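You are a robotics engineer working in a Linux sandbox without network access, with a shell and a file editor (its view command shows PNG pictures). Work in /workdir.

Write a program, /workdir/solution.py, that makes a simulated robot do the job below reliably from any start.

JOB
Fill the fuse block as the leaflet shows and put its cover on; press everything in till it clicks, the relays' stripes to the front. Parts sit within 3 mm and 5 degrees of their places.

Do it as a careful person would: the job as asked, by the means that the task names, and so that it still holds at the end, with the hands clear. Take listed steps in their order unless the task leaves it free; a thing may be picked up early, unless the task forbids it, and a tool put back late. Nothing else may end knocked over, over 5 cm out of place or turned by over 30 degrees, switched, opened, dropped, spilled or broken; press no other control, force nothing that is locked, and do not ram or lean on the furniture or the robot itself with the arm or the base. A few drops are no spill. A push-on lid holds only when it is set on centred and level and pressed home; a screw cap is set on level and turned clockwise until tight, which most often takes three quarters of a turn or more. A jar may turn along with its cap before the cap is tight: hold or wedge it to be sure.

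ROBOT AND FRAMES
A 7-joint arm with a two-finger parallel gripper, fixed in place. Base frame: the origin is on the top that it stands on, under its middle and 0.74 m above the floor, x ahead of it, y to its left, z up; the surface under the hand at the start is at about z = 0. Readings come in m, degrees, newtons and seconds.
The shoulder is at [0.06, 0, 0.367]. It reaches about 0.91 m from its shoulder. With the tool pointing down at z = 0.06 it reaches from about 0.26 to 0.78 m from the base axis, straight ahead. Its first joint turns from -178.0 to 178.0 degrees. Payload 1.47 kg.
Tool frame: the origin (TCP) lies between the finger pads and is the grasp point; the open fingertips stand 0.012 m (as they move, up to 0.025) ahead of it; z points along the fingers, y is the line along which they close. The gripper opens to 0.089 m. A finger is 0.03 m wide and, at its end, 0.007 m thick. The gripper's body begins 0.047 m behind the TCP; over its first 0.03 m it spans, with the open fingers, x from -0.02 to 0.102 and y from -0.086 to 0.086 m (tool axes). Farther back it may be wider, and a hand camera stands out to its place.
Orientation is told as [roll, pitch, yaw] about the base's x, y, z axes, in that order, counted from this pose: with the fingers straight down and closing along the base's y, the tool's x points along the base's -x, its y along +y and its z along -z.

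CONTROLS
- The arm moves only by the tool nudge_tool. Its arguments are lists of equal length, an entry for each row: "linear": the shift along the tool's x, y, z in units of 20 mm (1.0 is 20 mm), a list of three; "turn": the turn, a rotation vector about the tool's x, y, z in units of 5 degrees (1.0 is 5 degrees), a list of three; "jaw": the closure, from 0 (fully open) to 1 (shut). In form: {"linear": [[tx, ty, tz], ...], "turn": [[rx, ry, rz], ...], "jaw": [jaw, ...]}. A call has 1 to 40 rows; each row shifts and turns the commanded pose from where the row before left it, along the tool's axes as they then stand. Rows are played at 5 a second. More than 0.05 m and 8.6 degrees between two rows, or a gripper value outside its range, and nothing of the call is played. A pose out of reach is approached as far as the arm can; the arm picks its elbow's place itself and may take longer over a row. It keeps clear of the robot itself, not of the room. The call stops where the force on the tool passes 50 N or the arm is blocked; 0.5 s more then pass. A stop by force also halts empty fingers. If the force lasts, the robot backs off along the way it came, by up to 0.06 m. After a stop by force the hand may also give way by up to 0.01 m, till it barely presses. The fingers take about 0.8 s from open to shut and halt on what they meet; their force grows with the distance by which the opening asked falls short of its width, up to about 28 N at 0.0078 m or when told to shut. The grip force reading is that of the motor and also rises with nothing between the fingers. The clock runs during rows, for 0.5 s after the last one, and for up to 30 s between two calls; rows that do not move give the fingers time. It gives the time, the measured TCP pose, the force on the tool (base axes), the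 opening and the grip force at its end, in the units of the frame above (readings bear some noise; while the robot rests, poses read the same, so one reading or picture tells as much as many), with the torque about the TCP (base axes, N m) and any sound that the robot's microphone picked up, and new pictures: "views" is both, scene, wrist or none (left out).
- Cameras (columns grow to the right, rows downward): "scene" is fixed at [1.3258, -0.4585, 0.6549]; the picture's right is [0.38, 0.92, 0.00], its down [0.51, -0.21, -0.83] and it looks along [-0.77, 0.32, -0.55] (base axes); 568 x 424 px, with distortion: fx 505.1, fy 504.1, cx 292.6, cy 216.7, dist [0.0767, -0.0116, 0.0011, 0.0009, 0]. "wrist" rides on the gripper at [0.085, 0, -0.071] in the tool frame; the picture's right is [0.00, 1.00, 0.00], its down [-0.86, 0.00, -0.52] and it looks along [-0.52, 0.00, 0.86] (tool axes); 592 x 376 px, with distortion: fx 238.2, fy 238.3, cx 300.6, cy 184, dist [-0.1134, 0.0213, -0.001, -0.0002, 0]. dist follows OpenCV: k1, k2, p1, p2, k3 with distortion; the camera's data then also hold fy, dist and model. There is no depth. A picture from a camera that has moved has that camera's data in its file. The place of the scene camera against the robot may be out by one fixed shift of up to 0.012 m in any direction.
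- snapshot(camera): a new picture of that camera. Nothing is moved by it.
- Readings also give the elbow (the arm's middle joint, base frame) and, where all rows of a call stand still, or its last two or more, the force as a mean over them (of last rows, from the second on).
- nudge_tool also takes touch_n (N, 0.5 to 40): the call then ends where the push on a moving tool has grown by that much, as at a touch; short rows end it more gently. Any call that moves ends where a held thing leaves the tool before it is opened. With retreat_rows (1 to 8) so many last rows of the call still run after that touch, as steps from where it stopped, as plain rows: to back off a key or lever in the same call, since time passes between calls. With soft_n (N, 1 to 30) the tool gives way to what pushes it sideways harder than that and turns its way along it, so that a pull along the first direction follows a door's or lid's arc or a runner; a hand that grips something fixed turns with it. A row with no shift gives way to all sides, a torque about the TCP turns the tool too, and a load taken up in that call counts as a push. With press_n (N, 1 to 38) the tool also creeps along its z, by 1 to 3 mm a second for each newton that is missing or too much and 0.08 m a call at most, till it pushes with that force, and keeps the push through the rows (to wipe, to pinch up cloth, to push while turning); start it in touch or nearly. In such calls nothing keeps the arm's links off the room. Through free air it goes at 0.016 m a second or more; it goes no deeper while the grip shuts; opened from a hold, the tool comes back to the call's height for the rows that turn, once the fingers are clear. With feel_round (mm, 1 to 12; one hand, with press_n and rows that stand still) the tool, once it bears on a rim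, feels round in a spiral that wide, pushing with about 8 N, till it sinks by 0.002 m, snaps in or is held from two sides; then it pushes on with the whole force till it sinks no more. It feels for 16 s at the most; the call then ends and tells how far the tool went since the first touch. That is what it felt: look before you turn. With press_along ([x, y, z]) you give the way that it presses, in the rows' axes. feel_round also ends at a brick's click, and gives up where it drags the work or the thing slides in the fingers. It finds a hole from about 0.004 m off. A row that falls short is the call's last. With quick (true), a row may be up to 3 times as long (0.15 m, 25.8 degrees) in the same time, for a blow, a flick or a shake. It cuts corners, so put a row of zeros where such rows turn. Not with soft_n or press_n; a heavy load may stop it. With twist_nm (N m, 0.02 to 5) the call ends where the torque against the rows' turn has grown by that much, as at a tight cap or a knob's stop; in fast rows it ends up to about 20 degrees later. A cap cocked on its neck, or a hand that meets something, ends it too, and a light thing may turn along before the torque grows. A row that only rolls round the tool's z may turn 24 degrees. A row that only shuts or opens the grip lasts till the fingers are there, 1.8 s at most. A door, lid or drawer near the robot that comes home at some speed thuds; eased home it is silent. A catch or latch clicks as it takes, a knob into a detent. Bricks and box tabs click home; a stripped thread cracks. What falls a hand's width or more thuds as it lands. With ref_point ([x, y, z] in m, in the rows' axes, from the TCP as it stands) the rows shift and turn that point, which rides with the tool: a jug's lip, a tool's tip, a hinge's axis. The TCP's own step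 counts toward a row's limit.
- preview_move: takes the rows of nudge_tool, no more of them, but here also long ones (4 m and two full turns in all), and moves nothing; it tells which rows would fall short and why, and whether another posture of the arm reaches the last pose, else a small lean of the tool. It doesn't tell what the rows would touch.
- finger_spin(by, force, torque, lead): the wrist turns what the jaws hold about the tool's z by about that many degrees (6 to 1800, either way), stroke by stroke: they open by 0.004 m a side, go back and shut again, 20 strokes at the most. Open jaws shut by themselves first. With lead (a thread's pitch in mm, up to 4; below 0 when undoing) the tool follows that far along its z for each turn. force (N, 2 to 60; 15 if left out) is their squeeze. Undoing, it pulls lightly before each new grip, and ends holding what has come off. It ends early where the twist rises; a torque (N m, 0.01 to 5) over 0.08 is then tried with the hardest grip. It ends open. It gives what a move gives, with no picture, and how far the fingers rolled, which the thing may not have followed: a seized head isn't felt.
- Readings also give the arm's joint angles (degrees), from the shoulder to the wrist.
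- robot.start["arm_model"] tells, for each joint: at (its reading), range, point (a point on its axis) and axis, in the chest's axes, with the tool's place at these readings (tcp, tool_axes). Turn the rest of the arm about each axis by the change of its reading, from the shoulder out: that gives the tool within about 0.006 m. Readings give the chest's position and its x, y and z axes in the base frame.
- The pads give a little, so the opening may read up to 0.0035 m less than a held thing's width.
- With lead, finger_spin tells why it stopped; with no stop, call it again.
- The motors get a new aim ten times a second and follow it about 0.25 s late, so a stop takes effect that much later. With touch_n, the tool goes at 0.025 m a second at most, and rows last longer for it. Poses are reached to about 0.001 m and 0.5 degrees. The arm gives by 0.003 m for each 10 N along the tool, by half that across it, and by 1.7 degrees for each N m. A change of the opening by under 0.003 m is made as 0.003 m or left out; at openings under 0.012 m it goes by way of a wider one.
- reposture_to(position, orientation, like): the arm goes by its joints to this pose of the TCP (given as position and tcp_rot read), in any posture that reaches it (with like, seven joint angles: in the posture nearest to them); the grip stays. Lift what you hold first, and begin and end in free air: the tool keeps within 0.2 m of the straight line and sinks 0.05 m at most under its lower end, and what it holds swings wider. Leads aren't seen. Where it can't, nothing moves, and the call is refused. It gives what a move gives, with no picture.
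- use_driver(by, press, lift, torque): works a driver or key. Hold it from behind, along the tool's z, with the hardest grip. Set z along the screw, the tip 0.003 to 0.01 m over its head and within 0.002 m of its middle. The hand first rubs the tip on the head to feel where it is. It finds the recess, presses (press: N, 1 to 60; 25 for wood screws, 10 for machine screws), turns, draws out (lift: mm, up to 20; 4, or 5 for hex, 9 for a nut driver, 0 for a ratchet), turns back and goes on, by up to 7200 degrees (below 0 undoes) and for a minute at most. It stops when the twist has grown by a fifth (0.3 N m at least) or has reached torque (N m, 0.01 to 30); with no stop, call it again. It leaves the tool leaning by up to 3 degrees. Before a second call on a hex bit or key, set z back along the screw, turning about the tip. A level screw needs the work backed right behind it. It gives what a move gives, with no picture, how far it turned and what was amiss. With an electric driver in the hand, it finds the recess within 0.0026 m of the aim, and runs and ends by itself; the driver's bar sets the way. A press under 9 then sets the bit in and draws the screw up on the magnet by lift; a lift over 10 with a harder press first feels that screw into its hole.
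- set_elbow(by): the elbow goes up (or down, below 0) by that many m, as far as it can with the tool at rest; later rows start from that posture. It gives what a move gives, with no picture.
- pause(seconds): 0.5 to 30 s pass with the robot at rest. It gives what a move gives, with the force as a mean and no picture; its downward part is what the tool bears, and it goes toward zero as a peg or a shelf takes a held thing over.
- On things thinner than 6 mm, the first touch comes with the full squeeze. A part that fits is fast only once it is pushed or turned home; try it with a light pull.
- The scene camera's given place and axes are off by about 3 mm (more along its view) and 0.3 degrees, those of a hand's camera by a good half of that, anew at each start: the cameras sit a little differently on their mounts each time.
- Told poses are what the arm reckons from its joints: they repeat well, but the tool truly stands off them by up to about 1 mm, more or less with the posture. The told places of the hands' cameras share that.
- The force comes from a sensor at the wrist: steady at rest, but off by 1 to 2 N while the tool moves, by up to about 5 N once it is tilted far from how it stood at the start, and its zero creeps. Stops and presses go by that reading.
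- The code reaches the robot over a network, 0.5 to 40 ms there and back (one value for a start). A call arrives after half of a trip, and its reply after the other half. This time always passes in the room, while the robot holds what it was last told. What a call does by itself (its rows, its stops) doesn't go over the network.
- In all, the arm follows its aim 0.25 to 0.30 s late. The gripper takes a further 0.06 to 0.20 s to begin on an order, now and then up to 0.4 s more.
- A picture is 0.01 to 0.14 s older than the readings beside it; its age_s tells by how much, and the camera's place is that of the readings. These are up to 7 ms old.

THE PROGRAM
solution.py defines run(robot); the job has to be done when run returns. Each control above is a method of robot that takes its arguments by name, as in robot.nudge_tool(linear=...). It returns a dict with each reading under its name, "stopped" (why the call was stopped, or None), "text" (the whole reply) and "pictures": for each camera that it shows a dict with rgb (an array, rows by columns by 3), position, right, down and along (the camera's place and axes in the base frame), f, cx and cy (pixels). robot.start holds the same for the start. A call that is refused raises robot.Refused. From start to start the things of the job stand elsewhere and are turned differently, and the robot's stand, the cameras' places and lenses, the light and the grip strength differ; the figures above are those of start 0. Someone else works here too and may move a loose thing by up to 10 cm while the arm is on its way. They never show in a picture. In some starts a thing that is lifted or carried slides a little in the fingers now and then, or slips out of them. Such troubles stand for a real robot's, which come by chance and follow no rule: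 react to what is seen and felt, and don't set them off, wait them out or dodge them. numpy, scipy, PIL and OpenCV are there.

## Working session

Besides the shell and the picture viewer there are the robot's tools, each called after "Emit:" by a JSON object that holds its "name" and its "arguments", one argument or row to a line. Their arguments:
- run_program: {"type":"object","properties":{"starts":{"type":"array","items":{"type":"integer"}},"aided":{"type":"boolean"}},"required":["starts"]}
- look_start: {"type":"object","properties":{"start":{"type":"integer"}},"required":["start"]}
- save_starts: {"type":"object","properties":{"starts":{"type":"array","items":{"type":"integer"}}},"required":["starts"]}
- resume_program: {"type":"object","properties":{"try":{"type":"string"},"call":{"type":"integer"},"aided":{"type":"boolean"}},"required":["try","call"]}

Start 0 reads:
t: 0.0
position: [0.2512, -0.3778, 0.2893]
tcp_rot: [0.1, 0.0, 0.0]
ft_force: [0.0, 0.0, 0.0]
torque: [0.0, 0.0, 0.0]
gripper_width: 0.0887
grip_force: 0.1
joint angles: [-66.0, -6.2, 2.8, 130.3, 0.4, 56.0, 116.6]
elbow: [0.0709, -0.018, 0.6638]
chest position: [-0.0, -0.0, 0.367]
chest axes: [[1.0, 0.0, 0.0], [0.0, 1.0, 0.0], [0.0, 0.0, 1.0]]
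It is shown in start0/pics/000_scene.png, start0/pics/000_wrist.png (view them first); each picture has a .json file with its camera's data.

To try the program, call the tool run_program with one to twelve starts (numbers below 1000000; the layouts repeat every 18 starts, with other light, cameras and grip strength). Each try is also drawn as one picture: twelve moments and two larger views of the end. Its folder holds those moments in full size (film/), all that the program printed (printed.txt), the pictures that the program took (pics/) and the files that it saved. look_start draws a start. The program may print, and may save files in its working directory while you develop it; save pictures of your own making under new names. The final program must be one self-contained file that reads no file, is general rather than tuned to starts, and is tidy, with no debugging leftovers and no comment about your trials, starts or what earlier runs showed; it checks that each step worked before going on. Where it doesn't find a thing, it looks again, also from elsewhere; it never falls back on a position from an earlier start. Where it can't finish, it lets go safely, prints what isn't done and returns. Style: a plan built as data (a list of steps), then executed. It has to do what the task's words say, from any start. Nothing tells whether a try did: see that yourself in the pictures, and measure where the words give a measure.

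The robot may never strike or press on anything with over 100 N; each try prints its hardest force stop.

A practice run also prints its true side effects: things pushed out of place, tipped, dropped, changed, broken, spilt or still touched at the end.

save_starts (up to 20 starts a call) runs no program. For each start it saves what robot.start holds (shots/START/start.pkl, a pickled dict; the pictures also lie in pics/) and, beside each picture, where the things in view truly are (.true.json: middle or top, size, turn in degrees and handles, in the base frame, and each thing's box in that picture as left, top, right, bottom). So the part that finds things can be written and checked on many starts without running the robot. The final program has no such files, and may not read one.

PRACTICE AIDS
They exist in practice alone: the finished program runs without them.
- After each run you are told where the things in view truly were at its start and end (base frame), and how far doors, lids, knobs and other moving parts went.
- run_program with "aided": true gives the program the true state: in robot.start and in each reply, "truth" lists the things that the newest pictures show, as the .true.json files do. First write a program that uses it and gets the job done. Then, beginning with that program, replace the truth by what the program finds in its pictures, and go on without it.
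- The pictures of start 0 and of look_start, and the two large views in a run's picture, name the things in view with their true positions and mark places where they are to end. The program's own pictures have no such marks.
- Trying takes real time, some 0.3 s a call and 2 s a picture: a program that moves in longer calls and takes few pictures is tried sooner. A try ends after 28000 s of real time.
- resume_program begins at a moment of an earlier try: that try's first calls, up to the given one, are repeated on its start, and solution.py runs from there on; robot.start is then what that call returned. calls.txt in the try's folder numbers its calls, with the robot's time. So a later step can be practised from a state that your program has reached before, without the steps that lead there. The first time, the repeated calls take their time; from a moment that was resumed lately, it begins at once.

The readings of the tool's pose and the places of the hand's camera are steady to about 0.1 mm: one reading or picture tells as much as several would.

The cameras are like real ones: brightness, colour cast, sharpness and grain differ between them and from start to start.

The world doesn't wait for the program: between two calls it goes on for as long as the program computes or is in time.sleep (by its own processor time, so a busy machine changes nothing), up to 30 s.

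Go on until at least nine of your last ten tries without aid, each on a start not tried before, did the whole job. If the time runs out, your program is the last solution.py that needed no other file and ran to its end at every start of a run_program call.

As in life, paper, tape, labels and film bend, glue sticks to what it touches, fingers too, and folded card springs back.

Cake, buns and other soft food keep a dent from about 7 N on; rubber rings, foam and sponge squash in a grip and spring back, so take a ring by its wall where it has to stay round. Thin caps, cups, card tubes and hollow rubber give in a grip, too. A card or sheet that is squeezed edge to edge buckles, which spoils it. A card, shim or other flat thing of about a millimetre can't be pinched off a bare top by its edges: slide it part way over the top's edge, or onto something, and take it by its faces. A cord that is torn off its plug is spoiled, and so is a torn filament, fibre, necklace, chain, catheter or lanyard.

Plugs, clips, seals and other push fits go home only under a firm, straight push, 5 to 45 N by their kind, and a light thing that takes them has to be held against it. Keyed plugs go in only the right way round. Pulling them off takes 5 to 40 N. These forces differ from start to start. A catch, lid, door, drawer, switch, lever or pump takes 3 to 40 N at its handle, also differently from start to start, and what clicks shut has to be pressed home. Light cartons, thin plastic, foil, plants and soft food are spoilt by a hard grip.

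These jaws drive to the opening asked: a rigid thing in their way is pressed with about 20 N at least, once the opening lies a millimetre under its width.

```bash
cd /workdir; ls -laR . | head -50; cat start0/pics/*.json; nproc; free -g; python3 -c "import cv2, scipy, numpy; print(cv2.__version__, scipy.__version__, numpy.__version__)"
```

```text
.:
total 16
drwxr-xr-x  4 agent agent 4096 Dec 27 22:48 .
drwxr-xr-x 22 root  root  4096 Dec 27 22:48 ..
drwxr-xr-x  2 agent agent 4096 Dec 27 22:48 pics
drwxr-xr-x  3 agent agent 4096 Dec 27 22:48 start0

./pics:
total 8
drwxr-xr-x 2 agent agent 4096 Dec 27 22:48 .
drwxr-xr-x 4 agent agent 4096 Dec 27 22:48 ..

./start0:
total 12
drwxr-xr-x 3 agent agent 4096 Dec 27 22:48 .
drwxr-xr-x 4 agent agent 4096 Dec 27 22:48 ..
drwxr-xr-x 2 agent agent 4096 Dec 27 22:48 pics

./start0/pics:
total 704
drwxr-xr-x 2 agent agent   4096 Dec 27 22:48 .
drwxr-xr-x 3 agent agent   4096 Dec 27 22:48 ..
-rw-r--r-- 1 agent agent    274 Jan  1  1970 000_scene.json
-rw-r--r-- 1 agent agent 354545 Jan  1  1970 000_scene.png
-rw-r--r-- 1 agent agent    275 Jan  1  1970 000_wrist.json
-rw-r--r-- 1 agent agent 348088 Jan  1  1970 000_wrist.png
{"position": [1.3258, -0.4585, 0.6549], "right": [0.3841, 0.9233, 0.0], "down": [0.5096, -0.212, -0.8339], "along": [-0.7699, 0.3203, -0.552], "f": 505.1, "cx": 292.6, "cy": 216.7, "fy": 504.1, "dist": [0.0767, -0.0116, 0.0011, 0.0009, 0], "model": "radial", "age_s": 0.024}{"position": [0.1663, -0.3781, 0.3599], "right": [0.0015, 1.0, 0.0012], "down": [0.8561, -0.0019, 0.5168], "along": [0.5168, 0.0002, -0.8561], "f": 238.2, "cx": 300.6, "cy": 184.0, "fy": 238.3, "dist": [-0.1134, 0.0213, -0.001, -0.0002, 0], "model": "radial", "age_s": 0.033}2
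               total        used        free      shared  buff/cache   available
Mem:               3           0           3           0           0           3
Swap:              0           0           0
4.12.0 1.16.1 2.3.5
```

View /workdir/start0/pics/000_scene.png

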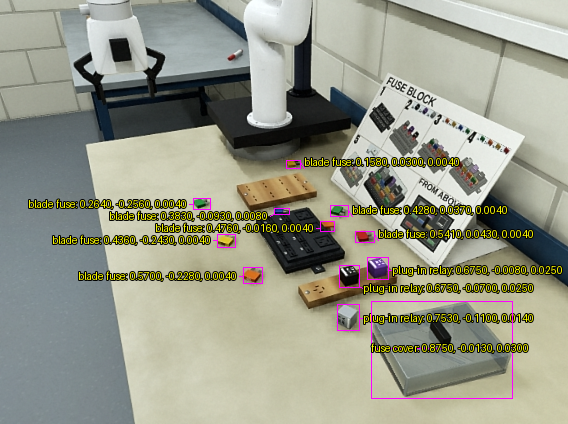

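View /workdir/start0/pics/000_wrist.png

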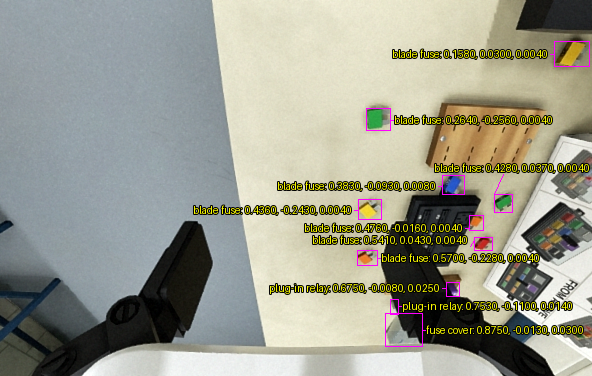

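Emit:
{"name": "save_starts", "arguments": {
  "starts": [0,1,2,3,4,5,6,7,8,9,10,11,12,13,14,15,16,17]
}}

```text
shots/0: start.pkl, pics/000_scene.true.json, pics/000_wrist.true.json
shots/1: start.pkl, pics/000_scene.true.json, pics/000_wrist.true.json
shots/2: start.pkl, pics/000_scene.true.json, pics/000_wrist.true.json
shots/3: start.pkl, pics/000_scene.true.json, pics/000_wrist.true.json
shots/4: start.pkl, pics/000_scene.true.json, pics/000_wrist.true.json
shots/5: start.pkl, pics/000_scene.true.json, pics/000_wrist.true.json
shots/6: start.pkl, pics/000_scene.true.json, pics/000_wrist.true.json
shots/7: start.pkl, pics/000_scene.true.json, pics/000_wrist.true.json
shots/8: start.pkl, pics/000_scene.true.json, pics/000_wrist.true.json
shots/9: start.pkl, pics/000_scene.true.json, pics/000_wrist.true.json
shots/10: start.pkl, pics/000_scene.true.json, pics/000_wrist.true.json
shots/11: start.pkl, pics/000_scene.true.json, pics/000_wrist.true.json
shots/12: start.pkl, pics/000_scene.true.json, pics/000_wrist.true.json
shots/13: start.pkl, pics/000_scene.true.json, pics/000_wrist.true.json
shots/14: start.pkl, pics/000_scene.true.json, pics/000_wrist.true.json
shots/15: start.pkl, pics/000_scene.true.json, pics/000_wrist.true.json
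shots/16: start.pkl, pics/000_scene.true.json, pics/000_wrist.true.json
shots/17: start.pkl, pics/000_scene.true.json, pics/000_wrist.true.json
```

```bash
cd /workdir; ls -R shots/0; cat shots/0/pics/000_scene.true.json; echo; python3 -c "
import pickle
d=pickle.load(open('shots/0/start.pkl','rb'))
for k,v in d.items():
    if k=='pictures':
        for c,p in v.items(): print(c,{a:(b if a!='rgb' else b.shape) for a,b in p.items()})
    else: print(k,':',v)
"
```

```text
shots/0:
pics
start.pkl

shots/0/pics:
000_scene.json
000_scene.png
000_scene.true.json
000_wrist.json
000_wrist.png
000_wrist.true.json
{"time_s": 0.0, "things": [{"name": "blade fuse", "centre": [0.264, -0.256, 0.004], "size": [0.029, 0.009, 0.034], "yaw": 10.0, "tilt": 90, "foot_top_z": [0.0, 0.009], "box": [193, 198, 210, 209]}, {"name": "blade fuse", "centre": [0.383, -0.093, 0.008], "size": [0.029, 0.009, 0.034], "yaw": -26.0, "tilt": 90, "foot_top_z": [0.0, 0.017], "box": [274, 208, 289, 214]}, {"name": "blade fuse", "centre": [0.158, 0.03, 0.004], "size": [0.029, 0.009, 0.034], "yaw": -9.0, "tilt": 90, "foot_top_z": [0.0, 0.009], "box": [286, 160, 300, 168]}, {"name": "blade fuse", "centre": [0.476, -0.016, 0.004], "size": [0.029, 0.009, 0.034], "yaw": -106.0, "tilt": 90, "foot_top_z": [0.0, 0.009], "box": [320, 221, 334, 231]}, {"name": "blade fuse", "centre": [0.541, 0.043, 0.004], "size": [0.029, 0.009, 0.034], "yaw": -14.0, "tilt": 90, "foot_top_z": [0.0, 0.009], "box": [355, 231, 374, 242]}, {"name": "blade fuse", "centre": [0.436, -0.243, 0.004], "size": [0.029, 0.009, 0.034], "yaw": 43.0, "tilt": 90, "foot_top_z": [0.0, 0.009], "box": [217, 234, 235, 247]}, {"name": "blade fuse", "centre": [0.57, -0.228, 0.004], "size": [0.029, 0.009, 0.034], "yaw": 41.0, "tilt": 90, "foot_top_z": [0.0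, 0.009], "box": [243, 267, 262, 283]}, {"name": "blade fuse", "centre": [0.428, 0.037, 0.004], "size": [0.029, 0.009, 0.034], "yaw": -49.0, "tilt": 90, "foot_top_z": [0.0, 0.009], "box": [330, 205, 348, 216]}, {"name": "plug-in relay", "centre": [0.753, -0.11, 0.014], "size": [0.028, 0.028, 0.036], "yaw": 122.0, "tilt": 90, "foot_top_z": [0.0, 0.028], "box": [337, 304, 359, 330]}, {"name": "plug-in relay", "centre": [0.675, -0.008, 0.025], "size": [0.028, 0.028, 0.036], "yaw": 0.0, "tilt": 0, "foot_top_z": [0.007, 0.043], "box": [367, 257, 388, 279]}, {"name": "plug-in relay", "centre": [0.675, -0.07, 0.025], "size": [0.028, 0.028, 0.036], "yaw": 0.0, "tilt": 0, "foot_top_z": [0.007, 0.043], "box": [339, 265, 359, 287]}, {"name": "fuse cover", "centre": [0.875, -0.013, 0.03], "size": [0.176, 0.124, 0.06], "yaw": 83.0, "tilt": 0, "foot_top_z": [0.0, 0.06], "box": [371, 301, 512, 398]}]}
stopped : None
text : t: 0.0
position: [0.2512, -0.3778, 0.2893]
tcp_rot: [0.1, 0.0, 0.0]
ft_force: [0.0, 0.0, 0.0]
torque: [0.0, 0.0, 0.0]
gripper_width: 0.0887
grip_force: 0.1
joint angles: [-66.0, -6.2, 2.8, 130.3, 0.4, 56.0, 116.6]
elbow: [0.0709, -0.018, 0.6638]
chest position: [-0.0, -0.0, 0.367]
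chest axes: [[1.0, 0.0, 0.0], [0.0, 1.0, 0.0], [0.0, 0.0, 1.0]]
t : 0.0
position : [0.2512, -0.3778, 0.2893]
tcp_rot : [0.1, 0.0, 0.0]
ft_force : [0.0, 0.0, 0.0]
torque : [0.0, 0.0, 0.0]
gripper_width : 0.0887
grip_force : 0.1
joint angles : [-66.0, -6.2, 2.8, 130.3, 0.4, 56.0, 116.6]
elbow : [0.0709, -0.018, 0.6638]
chest position : [-0.0, -0.0, 0.367]
chest axes : [[1.0, 0.0, 0.0], [0.0, 1.0, 0.0], [0.0, 0.0, 1.0]]
scene {'position': array([ 1.3258, -0.4585,  0.6549]), 'right': array([0.3841, 0.9233, 0.    ]), 'down': array([ 0.5096, -0.212 , -0.8339]), 'along': array([-0.7699,  0.3203, -0.552 ]), 'f': 505.1, 'cx': 292.6, 'cy': 216.7, 'fy': 504.1, 'dist': array([ 0.0767, -0.0116,  0.0011,  0.0009,  0.    ]), 'model': 'radial', 'age_s': 0.024, 'rgb': (424, 568, 3)}
wrist {'position': array([ 0.1663, -0.3781,  0.3599]), 'right': array([0.0015, 1.    , 0.0012]), 'down': array([ 0.8561, -0.0019,  0.5168]), 'along': array([ 5.168e-01,  2.000e-04, -8.561e-01]), 'f': 238.2, 'cx': 300.6, 'cy': 184.0, 'fy': 238.3, 'dist': array([-0.1134,  0.0213, -0.001 , -0.0002,  0.    ]), 'model': 'radial', 'age_s': 0.033, 'rgb': (376, 592, 3)}
arm_model : {'at': [-66.05, -6.23, 2.84, 130.3, 0.35, 55.99, 116.63], 'range': [[-175.0, 175.0], [-116.0, 118.0], [-175.0, 175.0], [-3.0, 181.0], [-175.0, 175.0], [-95.0, 178.0], [-175.0, 175.0]], 'point': [[0.06, 0.0, 0.0], [0.06, 0.0, 0.0], [0.0471, 0.0291, 0.2913], [0.0706, -0.0175, 0.297], [0.2174, -0.3099, 0.1693], [0.2174, -0.3099, 0.1693], [0.2513, -0.3778, 0.0722]], 'axis': [[0.0, 0.0, 1.0], [0.9139, 0.406, 0.0], [-0.0441, 0.0992, 0.9941], [0.8928, 0.4505, -0.0054], [0.3704, -0.7408, -0.5603], [0.8943, 0.4474, -0.0003], [-0.0008, 0.0009, -1.0]], 'slides': [False, False, False, False, False, False, False], 'tcp': [0.2512, -0.3776, -0.0776], 'tool_axes':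 [[-1.0, 0.0009, 0.0008], [0.0009, 1.0, 0.0009], [-0.0008, 0.0009, -1.0]]}
```

```bash
cd /workdir; mkdir -p v; python3 -c "
import cv2, numpy as np
for k in range(3):
    ims=[cv2.imread(f'shots/{i}/pics/000_scene.png') for i in range(6*k,6*k+6)]
    ims=[cv2.resize(i,(568,424)) for i in ims]
    cv2.imwrite(f'v/m{k}.png',np.vstack([np.hstack(ims[:3]),np.hstack(ims[3:])]))
im=cv2.imread('shots/0/pics/000_scene.png')
cv2.imwrite('v/a.png',cv2.resize(im[50:410,180:540],None,fx=3.5,fy=3.5,interpolation=cv2.INTER_CUBIC))
"
```

```text
(no output)
```

View /workdir/v/a.png

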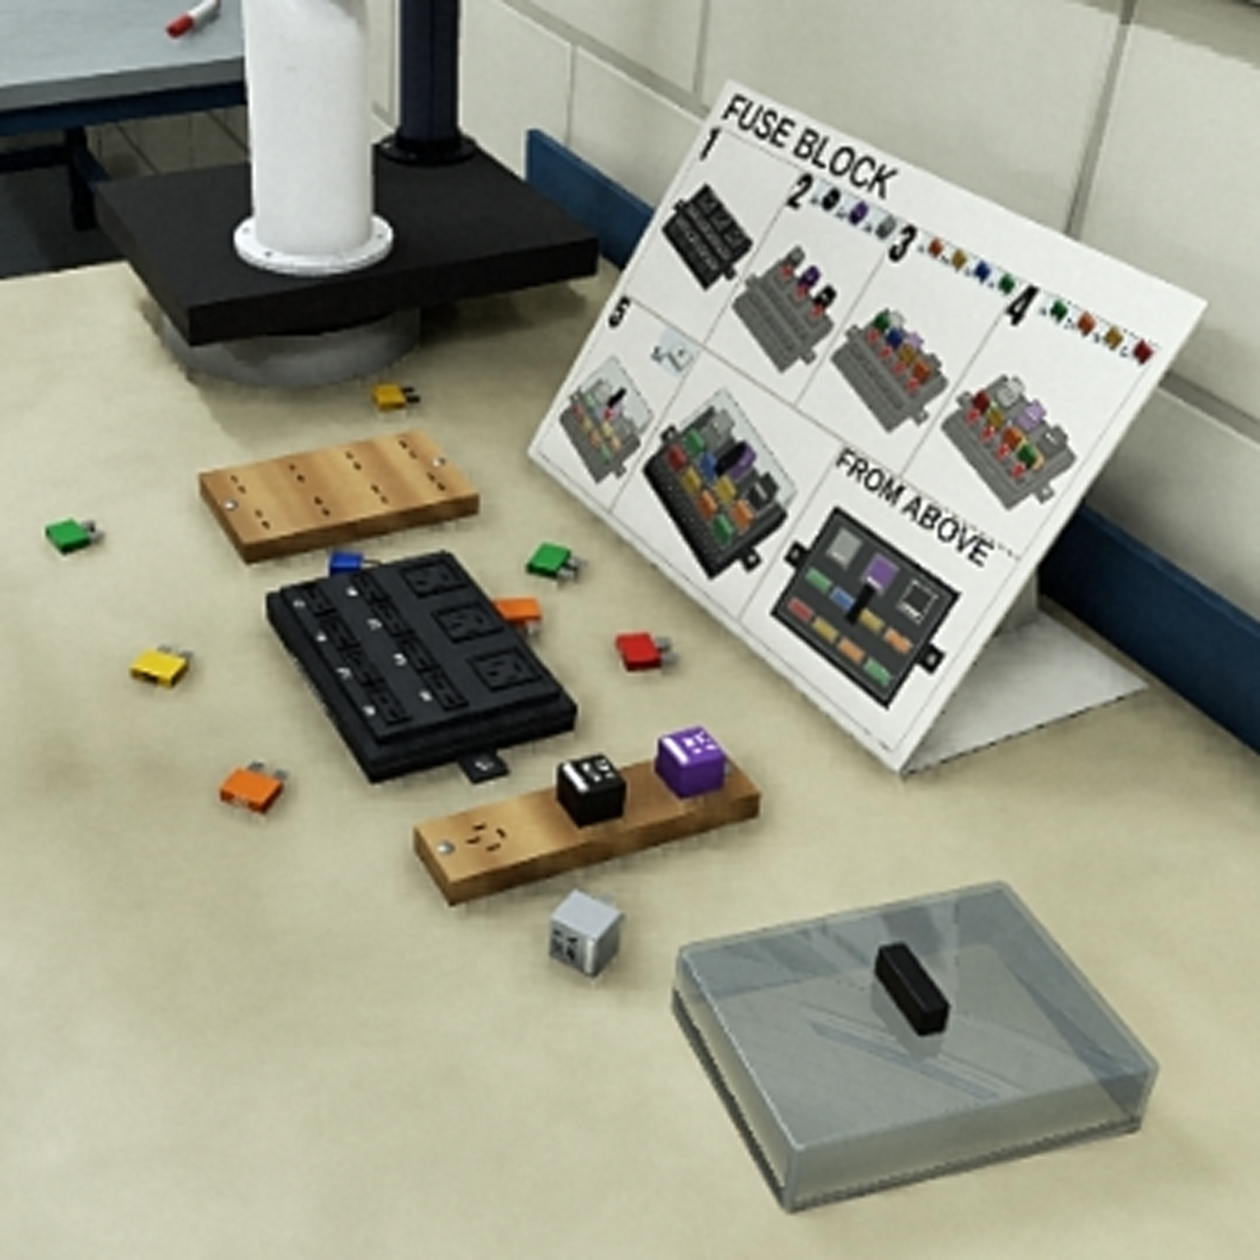

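View /workdir/v/m0.png

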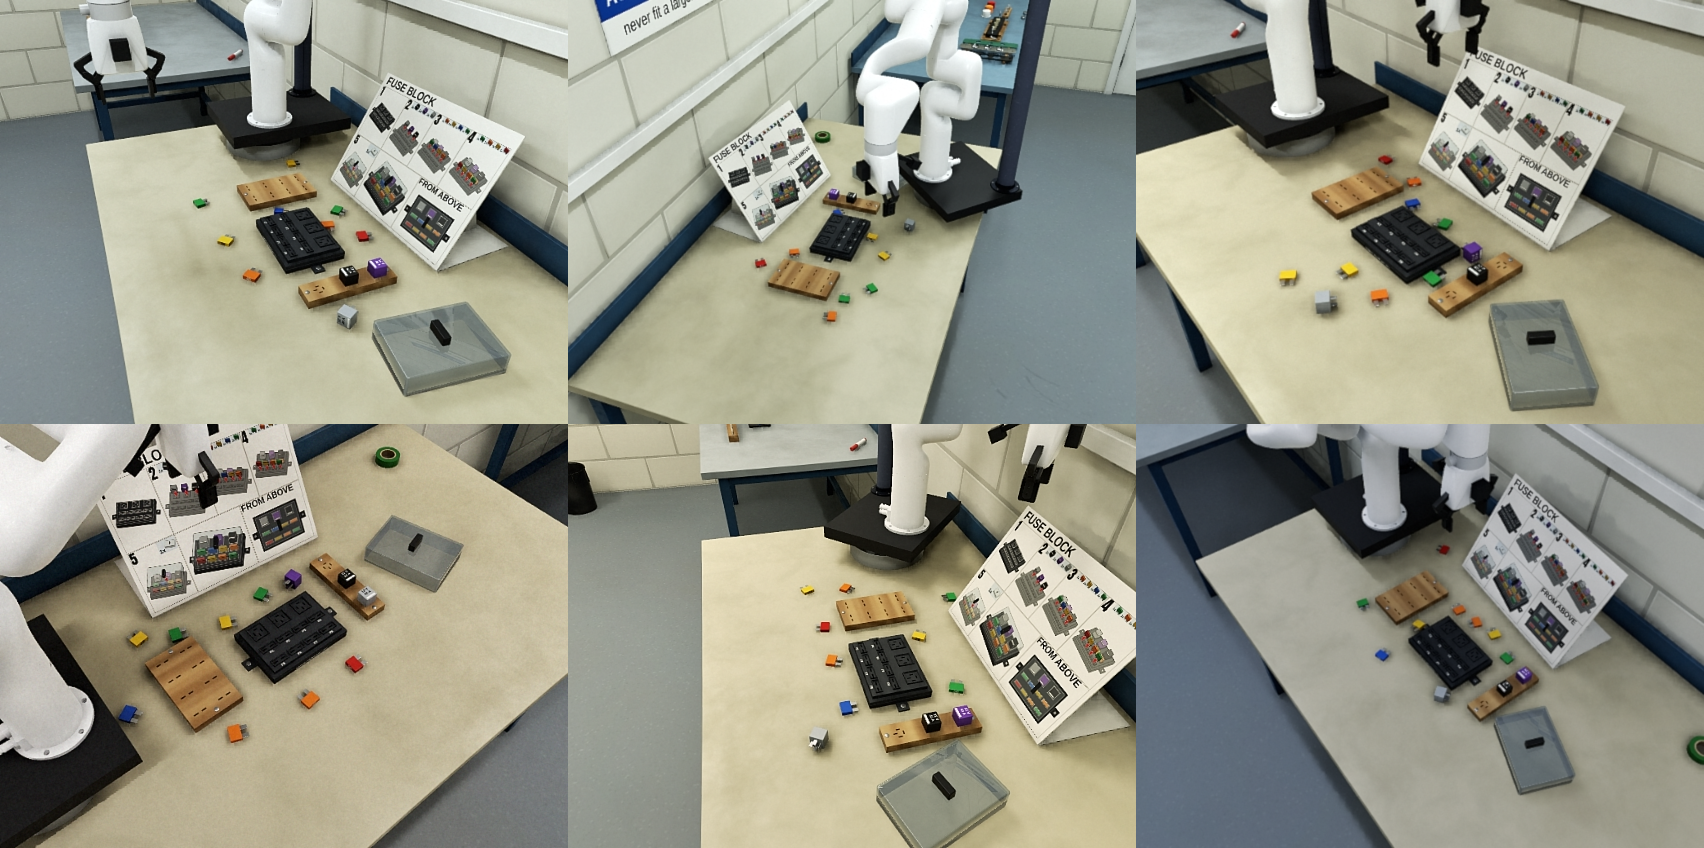

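View /workdir/v/m1.png

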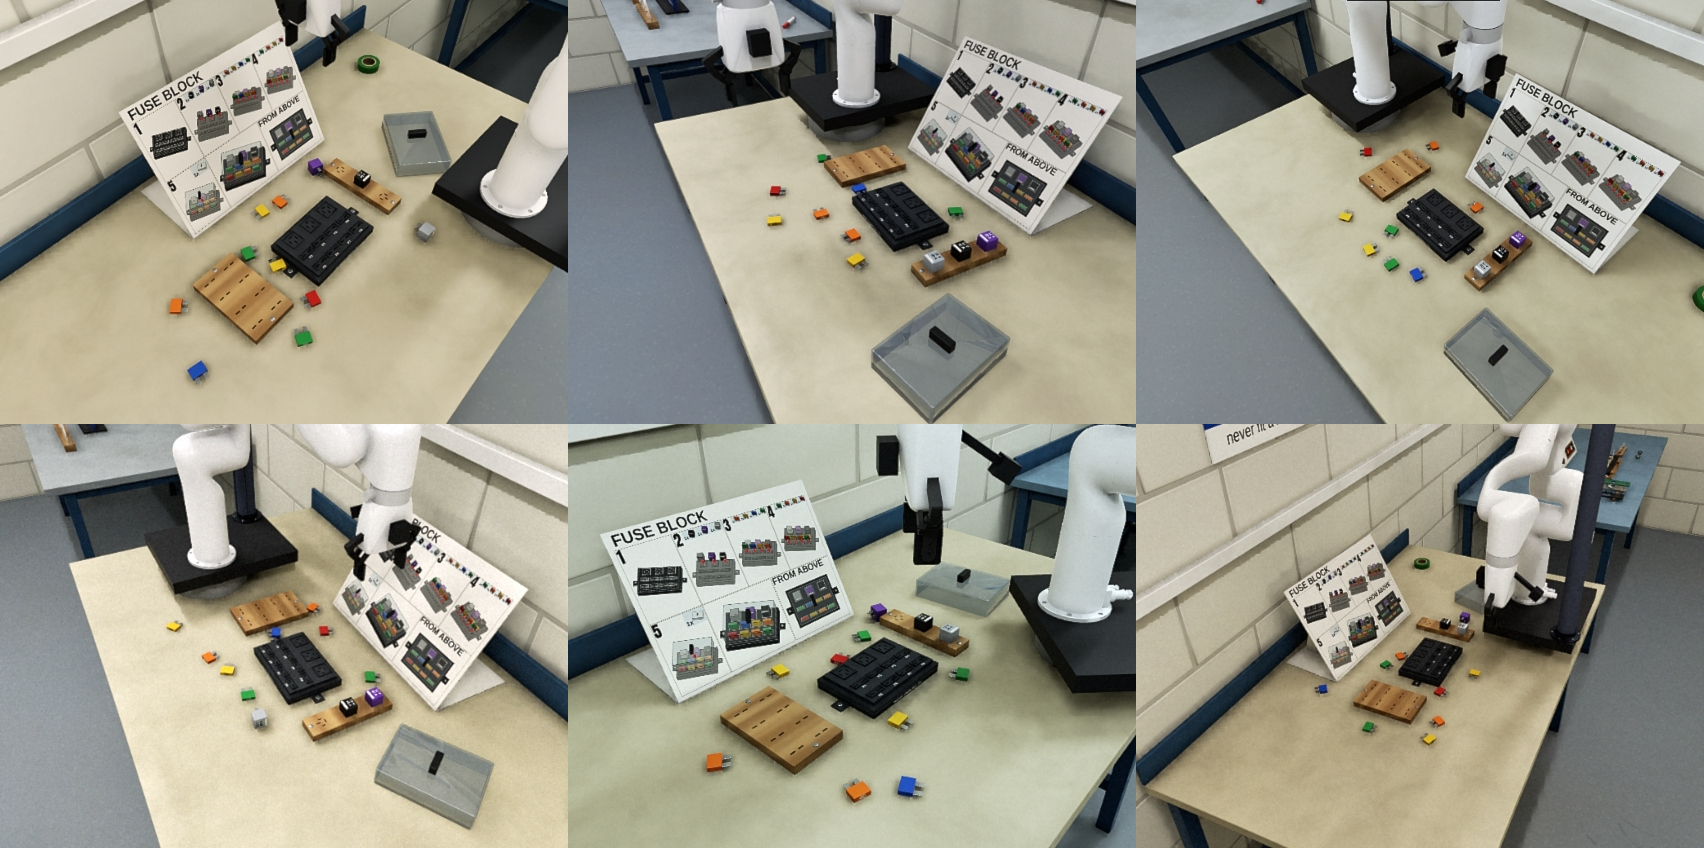

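View /workdir/v/m2.png

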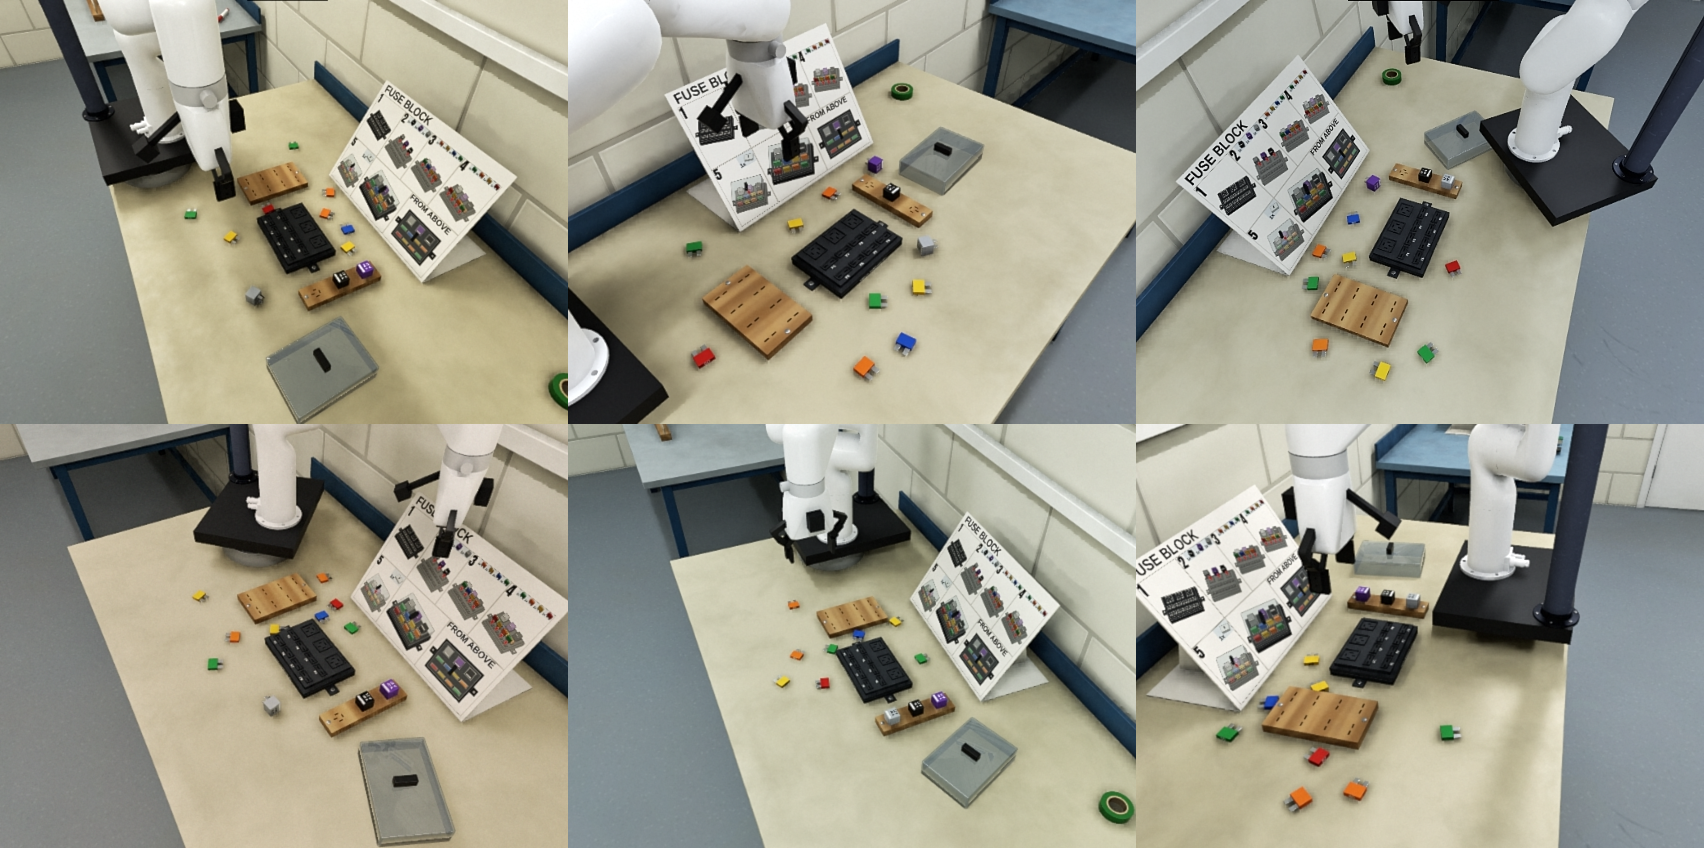

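```bash
cd /workdir; python3 -c "
import json,pickle,math
for i in range(18):
    d=pickle.load(open(f'shots/{i}/start.pkl','rb'))
    th={}
    for c in ('scene','wrist'):
        for t in json.load(open(f'shots/{i}/pics/000_{c}.true.json'))['things']:
            th[(t['name'],tuple(t['centre']))]=t
    print(i,d['position'],d['tcp_rot'],'chest',d['chest position'],'scene',d['pictures']['scene']['position'])
    print('   ',' '.join('%s(%.2f,%.2f,%.3f|r%.2f y%d t%d)'%(t['name'].split()[-1][0],*t['centre'],math.hypot(*t['centre'][:2]),t['yaw'],t['tilt']) for k,t in sorted(th.items())))
"
```

```text
0 [0.2512, -0.3778, 0.2893] [0.1, 0.0, 0.0] chest [-0.0, -0.0, 0.367] scene [ 1.3258 -0.4585  0.6549]
    f(0.16,0.03,0.004|r0.16 y-9 t90) f(0.26,-0.26,0.004|r0.37 y10 t90) f(0.38,-0.09,0.008|r0.39 y-26 t90) f(0.43,0.04,0.004|r0.43 y-49 t90) f(0.44,-0.24,0.004|r0.50 y43 t90) f(0.48,-0.02,0.004|r0.48 y-106 t90) f(0.54,0.04,0.004|r0.54 y-14 t90) f(0.57,-0.23,0.004|r0.61 y41 t90) c(0.88,-0.01,0.030|r0.88 y83 t0) r(0.68,-0.07,0.025|r0.68 y0 t0) r(0.68,-0.01,0.025|r0.68 y0 t0) r(0.75,-0.11,0.014|r0.76 y122 t90)
1 [0.4241, 0.3245, 0.3142] [0.0, 0.0, 0.1] chest [-0.0001, -0.0001, 0.367] scene [0.9395 1.3158 1.1351]
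    f(0.34,0.20,0.004|r0.39 y107 t90) f(0.34,0.11,0.004|r0.36 y-47 t90) f(0.38,-0.05,0.004|r0.38 y89 t90) f(0.44,0.31,0.004|r0.54 y-86 t90) f(0.52,0.31,0.004|r0.60 y145 t90) f(0.58,0.08,0.004|r0.59 y-17 t90) f(0.58,0.35,0.004|r0.68 y-121 t90) f(0.68,0.07,0.004|r0.69 y176 t90) c(0.16,-0.17,0.030|r0.23 y110 t0) r(0.21,0.12,0.014|r0.25 y37 t90) r(0.32,-0.07,0.025|r0.33 y-135 t0) r(0.37,-0.12,0.025|r0.38 y-135 t0)
2 [0.4499, 0.1528, 0.3168] [0.0, 0.0, 0.1] chest [0.0001, -0.0001, 0.367] scene [ 1.2494 -0.568   0.708 ]
    f(0.26,0.12,0.004|r0.28 y7 t90) f(0.38,0.11,0.004|r0.39 y66 t90) f(0.45,0.05,0.004|r0.46 y-107 t90) f(0.49,-0.28,0.004|r0.56 y-124 t90) f(0.54,-0.18,0.004|r0.57 y179 t90) f(0.54,0.05,0.004|r0.55 y112 t90) f(0.64,-0.17,0.004|r0.67 y-117 t90) f(0.66,-0.07,0.006|r0.67 y0 t96) c(0.91,-0.06,0.030|r0.91 y146 t0) l(0.54,0.26,0.133|r0.59 y-1 t0) r(0.60,-0.26,0.014|r0.65 y60 t90) r(0.66,0.03,0.014|r0.66 y176 t90) r(0.72,-0.02,0.025|r0.73 y0 t0)
3 [0.4405, 0.1402, 0.2908] [0.0, 0.1, 0.2] chest [-0.0, -0.0001, 0.367] scene [ 0.1157 -0.5233  0.8725]
    f(0.17,-0.01,0.004|r0.17 y-147 t90) f(0.26,0.14,0.004|r0.29 y12 t90) f(0.30,-0.16,0.004|r0.34 y-112 t90) f(0.33,0.10,0.004|r0.34 y-105 t90) f(0.42,0.06,0.004|r0.43 y-113 t90) f(0.44,-0.18,0.004|r0.47 y7 t90) f(0.52,0.07,0.004|r0.53 y-154 t90) f(0.56,-0.18,0.004|r0.59 y-90 t90) c(0.85,-0.05,0.030|r0.85 y108 t0) l(0.52,0.24,0.133|r0.58 y-4 t0) r(0.59,0.06,0.014|r0.59 y-165 t90) r(0.68,-0.08,0.025|r0.68 y0 t0) r(0.68,-0.02,0.025|r0.68 y0 t0)
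4 [0.3994, -0.1651, 0.3415] [0.0, 0.0, 0.0] chest [-0.0, 0.0, 0.3672] scene [ 0.5666 -1.1069  0.7151]
    f(-0.09,-0.30,0.004|r0.31 y65 t90) f(0.01,-0.24,0.004|r0.24 y-87 t90) f(0.04,-0.41,0.004|r0.41 y121 t90) f(0.13,-0.49,0.004|r0.51 y-69 t90) f(0.23,-0.59,0.004|r0.63 y-46 t90) f(0.26,-0.31,0.004|r0.41 y10 t90) f(0.26,-0.14,0.004|r0.29 y127 t90) f(0.39,-0.42,0.004|r0.58 y19 t90) c(0.47,-0.69,0.030|r0.83 y-117 t0) l(0.49,-0.27,0.133|r0.56 y-45 t0) r(0.23,-0.69,0.014|r0.73 y-77 t90) r(0.39,-0.56,0.025|r0.69 y-45 t0) r(0.44,-0.52,0.025|r0.68 y-45 t0)
5 [0.3994, 0.0051, 0.3367] [-0.1, -0.1, 0.0] chest [0.0001, -0.0002, 0.3668] scene [ 1.1409 -0.6571  1.1974]
    f(0.19,0.11,0.004|r0.22 y119 t90) f(0.23,-0.19,0.004|r0.30 y-103 t90) f(0.38,-0.12,0.008|r0.40 y-172 t90) f(0.40,0.01,0.004|r0.40 y81 t90) f(0.40,-0.24,0.004|r0.47 y16 t90) f(0.46,0.01,0.004|r0.46 y158 t90) f(0.52,0.03,0.004|r0.52 y76 t90) f(0.60,0.01,0.004|r0.60 y3 t90) c(0.83,-0.12,0.030|r0.84 y158 t0) l(0.49,0.19,0.133|r0.53 y-6 t0) r(0.59,-0.20,0.014|r0.63 y37 t90) r(0.68,-0.07,0.025|r0.68 y0 t0) r(0.68,-0.01,0.025|r0.68 y0 t0)
6 [0.1824, -0.4406, 0.3039] [0.0, 0.0, 0.0] chest [0.0, 0.0001, 0.3671] scene [0.8356 0.1164 0.8912]
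    f(0.33,-0.39,0.004|r0.51 y87 t90) f(0.39,-0.40,0.004|r0.56 y-101 t90) f(0.46,-0.28,0.006|r0.54 y156 t83) f(0.48,-0.34,0.004|r0.59 y67 t90) f(0.48,-0.18,0.004|r0.51 y-113 t90) f(0.54,-0.14,0.004|r0.56 y149 t90) f(0.66,-0.36,0.004|r0.75 y43 t90) f(0.72,-0.23,0.004|r0.75 y-11 t90) c(-0.01,-0.26,0.030|r0.26 y47 t0) l(0.32,-0.55,0.133|r0.63 y178 t0) r(0.17,-0.28,0.025|r0.33 y-180 t0) r(0.19,-0.10,0.014|r0.22 y-90 t90) r(0.21,-0.39,0.014|r0.44 y70 t90)
7 [0.3193, -0.3302, 0.2825] [-0.1, 0.0, -0.1] chest [-0.0, -0.0001, 0.3671] scene [ 1.1246 -0.5554  0.6341]
    f(0.15,-0.14,0.004|r0.21 y-16 t90) f(0.24,-0.30,0.004|r0.38 y-27 t90) f(0.33,-0.13,0.004|r0.35 y89 t90) f(0.34,-0.34,0.004|r0.48 y71 t90) f(0.36,-0.24,0.004|r0.43 y85 t90) f(0.46,-0.22,0.004|r0.51 y-179 t90) f(0.50,0.02,0.004|r0.50 y-114 t90) f(0.54,-0.24,0.004|r0.59 y-77 t90) c(0.79,-0.23,0.030|r0.82 y103 t0) r(0.62,-0.13,0.025|r0.64 y0 t0) r(0.62,-0.07,0.025|r0.63 y0 t0) r(0.62,-0.01,0.025|r0.63 y0 t0)
8 [0.4622, -0.019, 0.2968] [0.0, 0.0, 0.0] chest [0.0, -0.0001, 0.367] scene [ 0.9694 -0.6136  0.8587]
    f(0.16,-0.12,0.004|r0.20 y143 t90) f(0.27,0.04,0.004|r0.27 y157 t90) f(0.32,-0.31,0.004|r0.44 y28 t90) f(0.43,-0.26,0.004|r0.50 y-160 t90) f(0.44,-0.32,0.004|r0.55 y-14 t90) f(0.51,-0.32,0.004|r0.60 y84 t90) f(0.52,-0.04,0.004|r0.52 y87 t90) f(0.57,-0.29,0.004|r0.64 y-14 t90) c(0.83,-0.31,0.030|r0.89 y-1 t0) l(0.64,0.11,0.133|r0.65 y-1 t0) r(0.68,-0.18,0.025|r0.70 y0 t0) r(0.68,-0.12,0.025|r0.69 y0 t0) r(0.68,-0.06,0.025|r0.68 y0 t0)
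9 [0.4864, 0.2217, 0.2468] [0.2, 0.0, -0.3] chest [0.0001, -0.0, 0.3669] scene [ 1.1931 -0.3368  0.8081]
    f(0.18,-0.15,0.004|r0.23 y33 t90) f(0.27,0.20,0.004|r0.34 y-59 t90) f(0.31,0.06,0.004|r0.32 y152 t90) f(0.33,-0.11,0.004|r0.34 y11 t90) f(0.37,0.18,0.004|r0.41 y-22 t90) f(0.38,-0.09,0.004|r0.39 y56 t90) f(0.47,-0.08,0.004|r0.48 y76 t90) f(0.56,0.19,0.004|r0.59 y-30 t90) c(0.82,0.14,0.030|r0.83 y32 t0) l(0.49,0.34,0.133|r0.60 y0 t0) r(0.55,-0.09,0.014|r0.56 y174 t90) r(0.62,0.08,0.025|r0.63 y0 t0) r(0.62,0.14,0.025|r0.64 y0 t0)
10 [0.3939, 0.2494, 0.3471] [0.0, 0.0, 0.0] chest [-0.0001, 0.0002, 0.3671] scene [0.5006 0.9013 0.6195]
    f(0.28,0.07,0.004|r0.29 y-110 t90) f(0.40,0.19,0.004|r0.44 y50 t90) f(0.40,0.34,0.004|r0.52 y72 t90) f(0.45,-0.07,0.004|r0.45 y-77 t90) f(0.48,0.33,0.004|r0.59 y-150 t90) f(0.49,0.00,0.004|r0.49 y149 t90) f(0.61,0.04,0.004|r0.61 y-54 t90) f(0.68,0.27,0.004|r0.73 y98 t90) c(0.21,-0.24,0.030|r0.32 y142 t0) r(0.28,-0.03,0.025|r0.28 y-135 t0) r(0.32,-0.07,0.025|r0.33 y-135 t0) r(0.41,-0.15,0.014|r0.44 y24 t90)
11 [0.0339, 0.4356, 0.2942] [0.1, 0.0, 0.0] chest [-0.0, 0.0002, 0.3668] scene [-0.3088  1.5796  1.074 ]
    f(0.11,0.35,0.004|r0.37 y4 t90) f(0.13,0.64,0.004|r0.65 y-109 t90) f(0.13,0.58,0.004|r0.59 y-30 t90) f(0.17,0.46,0.004|r0.49 y78 t90) f(0.28,0.67,0.004|r0.73 y96 t90) f(0.35,0.36,0.004|r0.50 y140 t90) f(0.37,0.42,0.004|r0.56 y72 t90) f(0.49,0.59,0.004|r0.77 y-52 t90) c(0.24,-0.07,0.030|r0.25 y74 t0) r(0.22,0.17,0.025|r0.28 y-90 t0) r(0.24,0.10,0.014|r0.26 y87 t90) r(0.28,0.17,0.025|r0.33 y-90 t0)
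12 [0.0648, -0.5297, 0.3468] [-0.1, 0.0, 0.0] chest [-0.0001, 0.0, 0.367] scene [-0.0372 -1.0597  0.7952]
    f(0.04,-0.26,0.004|r0.26 y-27 t90) f(0.11,-0.38,0.004|r0.40 y-149 t90) f(0.23,-0.33,0.007|r0.40 y-1 t90) f(0.36,-0.54,0.004|r0.65 y-169 t90) f(0.36,-0.41,0.004|r0.55 y-138 t90) f(0.39,-0.48,0.004|r0.61 y-6 t90) f(0.41,-0.34,0.004|r0.53 y62 t90) f(0.41,-0.10,0.004|r0.42 y-14 t90) c(0.15,-0.78,0.030|r0.79 y-175 t0) r(0.09,-0.57,0.014|r0.58 y-57 t90) r(0.28,-0.62,0.025|r0.68 y-90 t0) r(0.34,-0.62,0.025|r0.71 y-90 t0)
13 [0.4621, -0.0201, 0.2908] [0.0, 0.0, 0.0] chest [0.0001, -0.0001, 0.3671] scene [ 0.0554 -0.5739  0.7719]
    f(0.22,-0.07,0.004|r0.23 y-10 t90) f(0.35,0.14,0.004|r0.38 y145 t90) f(0.38,-0.29,0.004|r0.48 y-179 t90) f(0.46,-0.31,0.004|r0.55 y102 t90) f(0.50,-0.22,0.004|r0.55 y-140 t90) f(0.53,0.03,0.004|r0.53 y148 t90) f(0.58,-0.26,0.004|r0.63 y-141 t90) f(0.66,0.05,0.004|r0.66 y-170 t90) c(0.90,-0.08,0.030|r0.91 y-178 t0) l(0.66,0.20,0.133|r0.69 y-1 t0) r(0.66,-0.21,0.014|r0.70 y-31 t90) r(0.72,-0.07,0.025|r0.73 y0 t0) r(0.79,0.04,0.014|r0.79 y96 t90)
14 [0.3196, -0.1851, 0.3324] [0.0, 0.0, 0.0] chest [0.0, 0.0001, 0.3671] scene [0.6055 0.599  0.8562]
    f(0.37,0.19,0.004|r0.42 y-2 t90) f(0.50,0.34,0.004|r0.60 y106 t90) f(0.53,-0.04,0.004|r0.53 y168 t90) f(0.58,0.07,0.004|r0.58 y-9 t90) f(0.60,0.33,0.004|r0.68 y-134 t90) f(0.63,0.02,0.004|r0.63 y47 t90) f(0.68,0.09,0.004|r0.68 y-113 t90) f(0.69,0.24,0.004|r0.73 y-22 t90) c(0.17,-0.16,0.030|r0.24 y-172 t0) l(0.63,-0.16,0.133|r0.65 y-135 t0) r(0.28,-0.03,0.025|r0.28 y-135 t0) r(0.32,-0.07,0.025|r0.33 y-135 t0) r(0.45,-0.12,0.014|r0.47 y-57 t90)
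15 [0.4732, -0.246, 0.2826] [0.0, 0.1, 0.1] chest [0.0, 0.0, 0.3672] scene [ 0.3956 -1.064   0.8293]
    f(-0.07,-0.27,0.004|r0.27 y-108 t90) f(0.05,-0.46,0.004|r0.47 y-71 t90) f(0.06,-0.38,0.004|r0.38 y104 t90) f(0.15,-0.32,0.005|r0.36 y-76 t91) f(0.22,-0.10,0.004|r0.24 y-51 t90) f(0.25,-0.25,0.004|r0.36 y-136 t90) f(0.27,-0.20,0.004|r0.34 y145 t90) f(0.33,-0.27,0.004|r0.42 y-35 t90) c(0.49,-0.65,0.030|r0.81 y-69 t0) l(0.52,-0.25,0.133|r0.57 y-47 t0) r(0.20,-0.54,0.014|r0.58 y146 t90) r(0.39,-0.49,0.025|r0.63 y-45 t0) r(0.44,-0.45,0.025|r0.62 y-45 t0)
16 [0.4552, -0.2135, 0.3443] [0.0, 0.0, 0.0] chest [-0.0001, -0.0, 0.3669] scene [ 1.4643 -0.5407  1.0633]
    f(0.21,-0.20,0.004|r0.30 y86 t90) f(0.40,0.04,0.004|r0.40 y16 t90) f(0.42,-0.26,0.004|r0.49 y42 t90) f(0.42,-0.08,0.004|r0.43 y-129 t90) f(0.43,-0.17,0.004|r0.46 y139 t90) f(0.49,-0.33,0.004|r0.59 y118 t90) f(0.54,-0.24,0.004|r0.59 y163 t90) f(0.56,0.04,0.004|r0.56 y3 t90) c(0.89,-0.03,0.030|r0.89 y-69 t0) r(0.72,-0.13,0.025|r0.74 y0 t0) r(0.72,-0.07,0.025|r0.73 y0 t0) r(0.72,-0.01,0.025|r0.73 y0 t0)
17 [0.2437, 0.4214, 0.2866] [0.1, -0.2, 0.3] chest [-0.0002, 0.0, 0.3668] scene [-0.0695  1.0664  0.6586]
    f(0.05,0.44,0.004|r0.44 y109 t90) f(0.17,0.59,0.004|r0.61 y172 t90) f(0.24,0.63,0.004|r0.68 y-35 t90) f(0.25,0.54,0.004|r0.60 y-104 t90) f(0.32,0.38,0.004|r0.50 y-134 t90) f(0.37,0.31,0.004|r0.48 y-160 t90) f(0.39,0.45,0.004|r0.60 y-72 t90) f(0.42,0.53,0.004|r0.68 y172 t90) c(0.34,-0.14,0.030|r0.37 y-172 t0) l(0.53,0.27,0.133|r0.59 y-90 t0) r(0.22,0.07,0.025|r0.23 y-90 t0) r(0.28,0.07,0.025|r0.29 y-90 t0) r(0.34,0.07,0.025|r0.35 y-90 t0)
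```

Emit:
{"name": "look_start", "arguments": {
  "start": 10
}}

```text
t: 0.0
position: [0.3939, 0.2494, 0.3471]
tcp_rot: [0.0, 0.0, 0.0]
ft_force: [0.0, 0.0, 0.0]
torque: [0.0, 0.0, 0.0]
gripper_width: 0.0888
grip_force: 0.0
joint angles: [40.3, -10.8, -3.3, 125.2, -0.7, 65.6, -142.6]
elbow: [0.0589, -0.0042, 0.665]
chest position: [-0.0001, 0.0002, 0.3671]
chest axes: [[1.0, 0.0002, 0.0], [-0.0002, 1.0, 0.0], [0.0, 0.0, 1.0]]
pictures: runs/002_start10/pics/000_scene.png, runs/002_start10/pics/000_wrist.png
```

```bash
cd /workdir; python3 -c "
import cv2, numpy as np
c={0:(427,222),3:(277,100),10:(245,165),13:(272,132),6:(290,135),7:(448,192),4:(470,270),9:(432,240),17:(178,160),15:(497,228),12:(418,240),14:(212,135)}
o=[]
for i,(x,y) in c.items():
    im=cv2.imread(f'shots/{i}/pics/000_scene.png')
    o.append(cv2.resize(im[y-45:y+45,x-45:x+45],None,fx=4,fy=4,interpolation=cv2.INTER_CUBIC))
cv2.imwrite('v/a.png',np.vstack([np.hstack(o[4*k:4*k+4]) for k in range(3)]))
"; cat shots/2/pics/000_wrist.true.json
```

```text
{"time_s": 0.0, "things": [{"name": "blade fuse", "centre": [0.544, 0.053, 0.004], "size": [0.029, 0.009, 0.034], "yaw": 112.0, "tilt": 90, "foot_top_z": [0.0, 0.009], "box": [234, 148, 256, 170]}, {"name": "blade fuse", "centre": [0.454, 0.048, 0.004], "size": [0.029, 0.009, 0.034], "yaw": -107.0, "tilt": 90, "foot_top_z": [0.0, 0.009], "box": [225, 94, 246, 120]}, {"name": "blade fuse", "centre": [0.493, -0.275, 0.004], "size": [0.029, 0.009, 0.034], "yaw": -124.0, "tilt": 90, "foot_top_z": [0.0, 0.009], "box": [60, 123, 80, 146]}, {"name": "blade fuse", "centre": [0.377, 0.108, 0.004], "size": [0.029, 0.009, 0.034], "yaw": 66.0, "tilt": 90, "foot_top_z": [0.0, 0.009], "box": [256, 39, 282, 70]}, {"name": "blade fuse", "centre": [0.257, 0.12, 0.004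], "size": [0.029, 0.009, 0.034], "yaw": 7.0, "tilt": 90, "foot_top_z": [0.0, 0.009]}, {"name": "blade fuse", "centre": [0.544, -0.182, 0.004], "size": [0.029, 0.009, 0.034], "yaw": 179.0, "tilt": 90, "foot_top_z": [0.0, 0.009], "box": [112, 152, 135, 168]}, {"name": "blade fuse", "centre": [0.642, -0.175, 0.004], "size": [0.029, 0.009, 0.034], "yaw": -117.0, "tilt": 90, "foot_top_z": [0.0, 0.009], "box": [135, 193, 152, 211]}, {"name": "blade fuse", "centre": [0.664, -0.067, 0.006], "size": [0.029, 0.009, 0.034], "yaw": 0.0, "tilt": 96, "foot_top_z": [0.0, 0.013], "box": [184, 208, 203, 219]}, {"name": "plug-in relay", "centre": [0.599, -0.257, 0.014], "size": [0.028, 0.028, 0.036], "yaw": 60.0, "tilt": 90, "foot_top_z": [0.0, 0.028], "box": [84, 175, 109, 197]}, {"name": "plug-in relay", "centre": [0.656, 0.029, 0.014], "size": [0.028, 0.028, 0.036], "yaw": 176.0, "tilt": 90, "foot_top_z": [0.0, 0.028], "box": [229, 202, 248, 224]}, {"name": "plug-in relay", "centre": [0.725, -0.02, 0.025], "size": [0.028, 0.028, 0.036], "yaw": 0.0, "tilt": 0, "foot_top_z": [0.007, 0.043], "box": [209, 233, 227, 252]}, {"name": "fuse cover", "centre": [0.906, -0.06, 0.03], "size": [0.176, 0.124, 0.06], "yaw": 146.0, "tilt": 0, "foot_top_z": [0.0, 0.06], "box": [197, 256, 256, 319]}, {"name": "leaflet", "centre": [0.535, 0.257, 0.133], "size": [0.42, 0.193, 0.265], "yaw": -1.0, "tilt": 0, "foot_top_z": [0.0, 0.265], "box": [301, -26, 607, 355]}]}
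```

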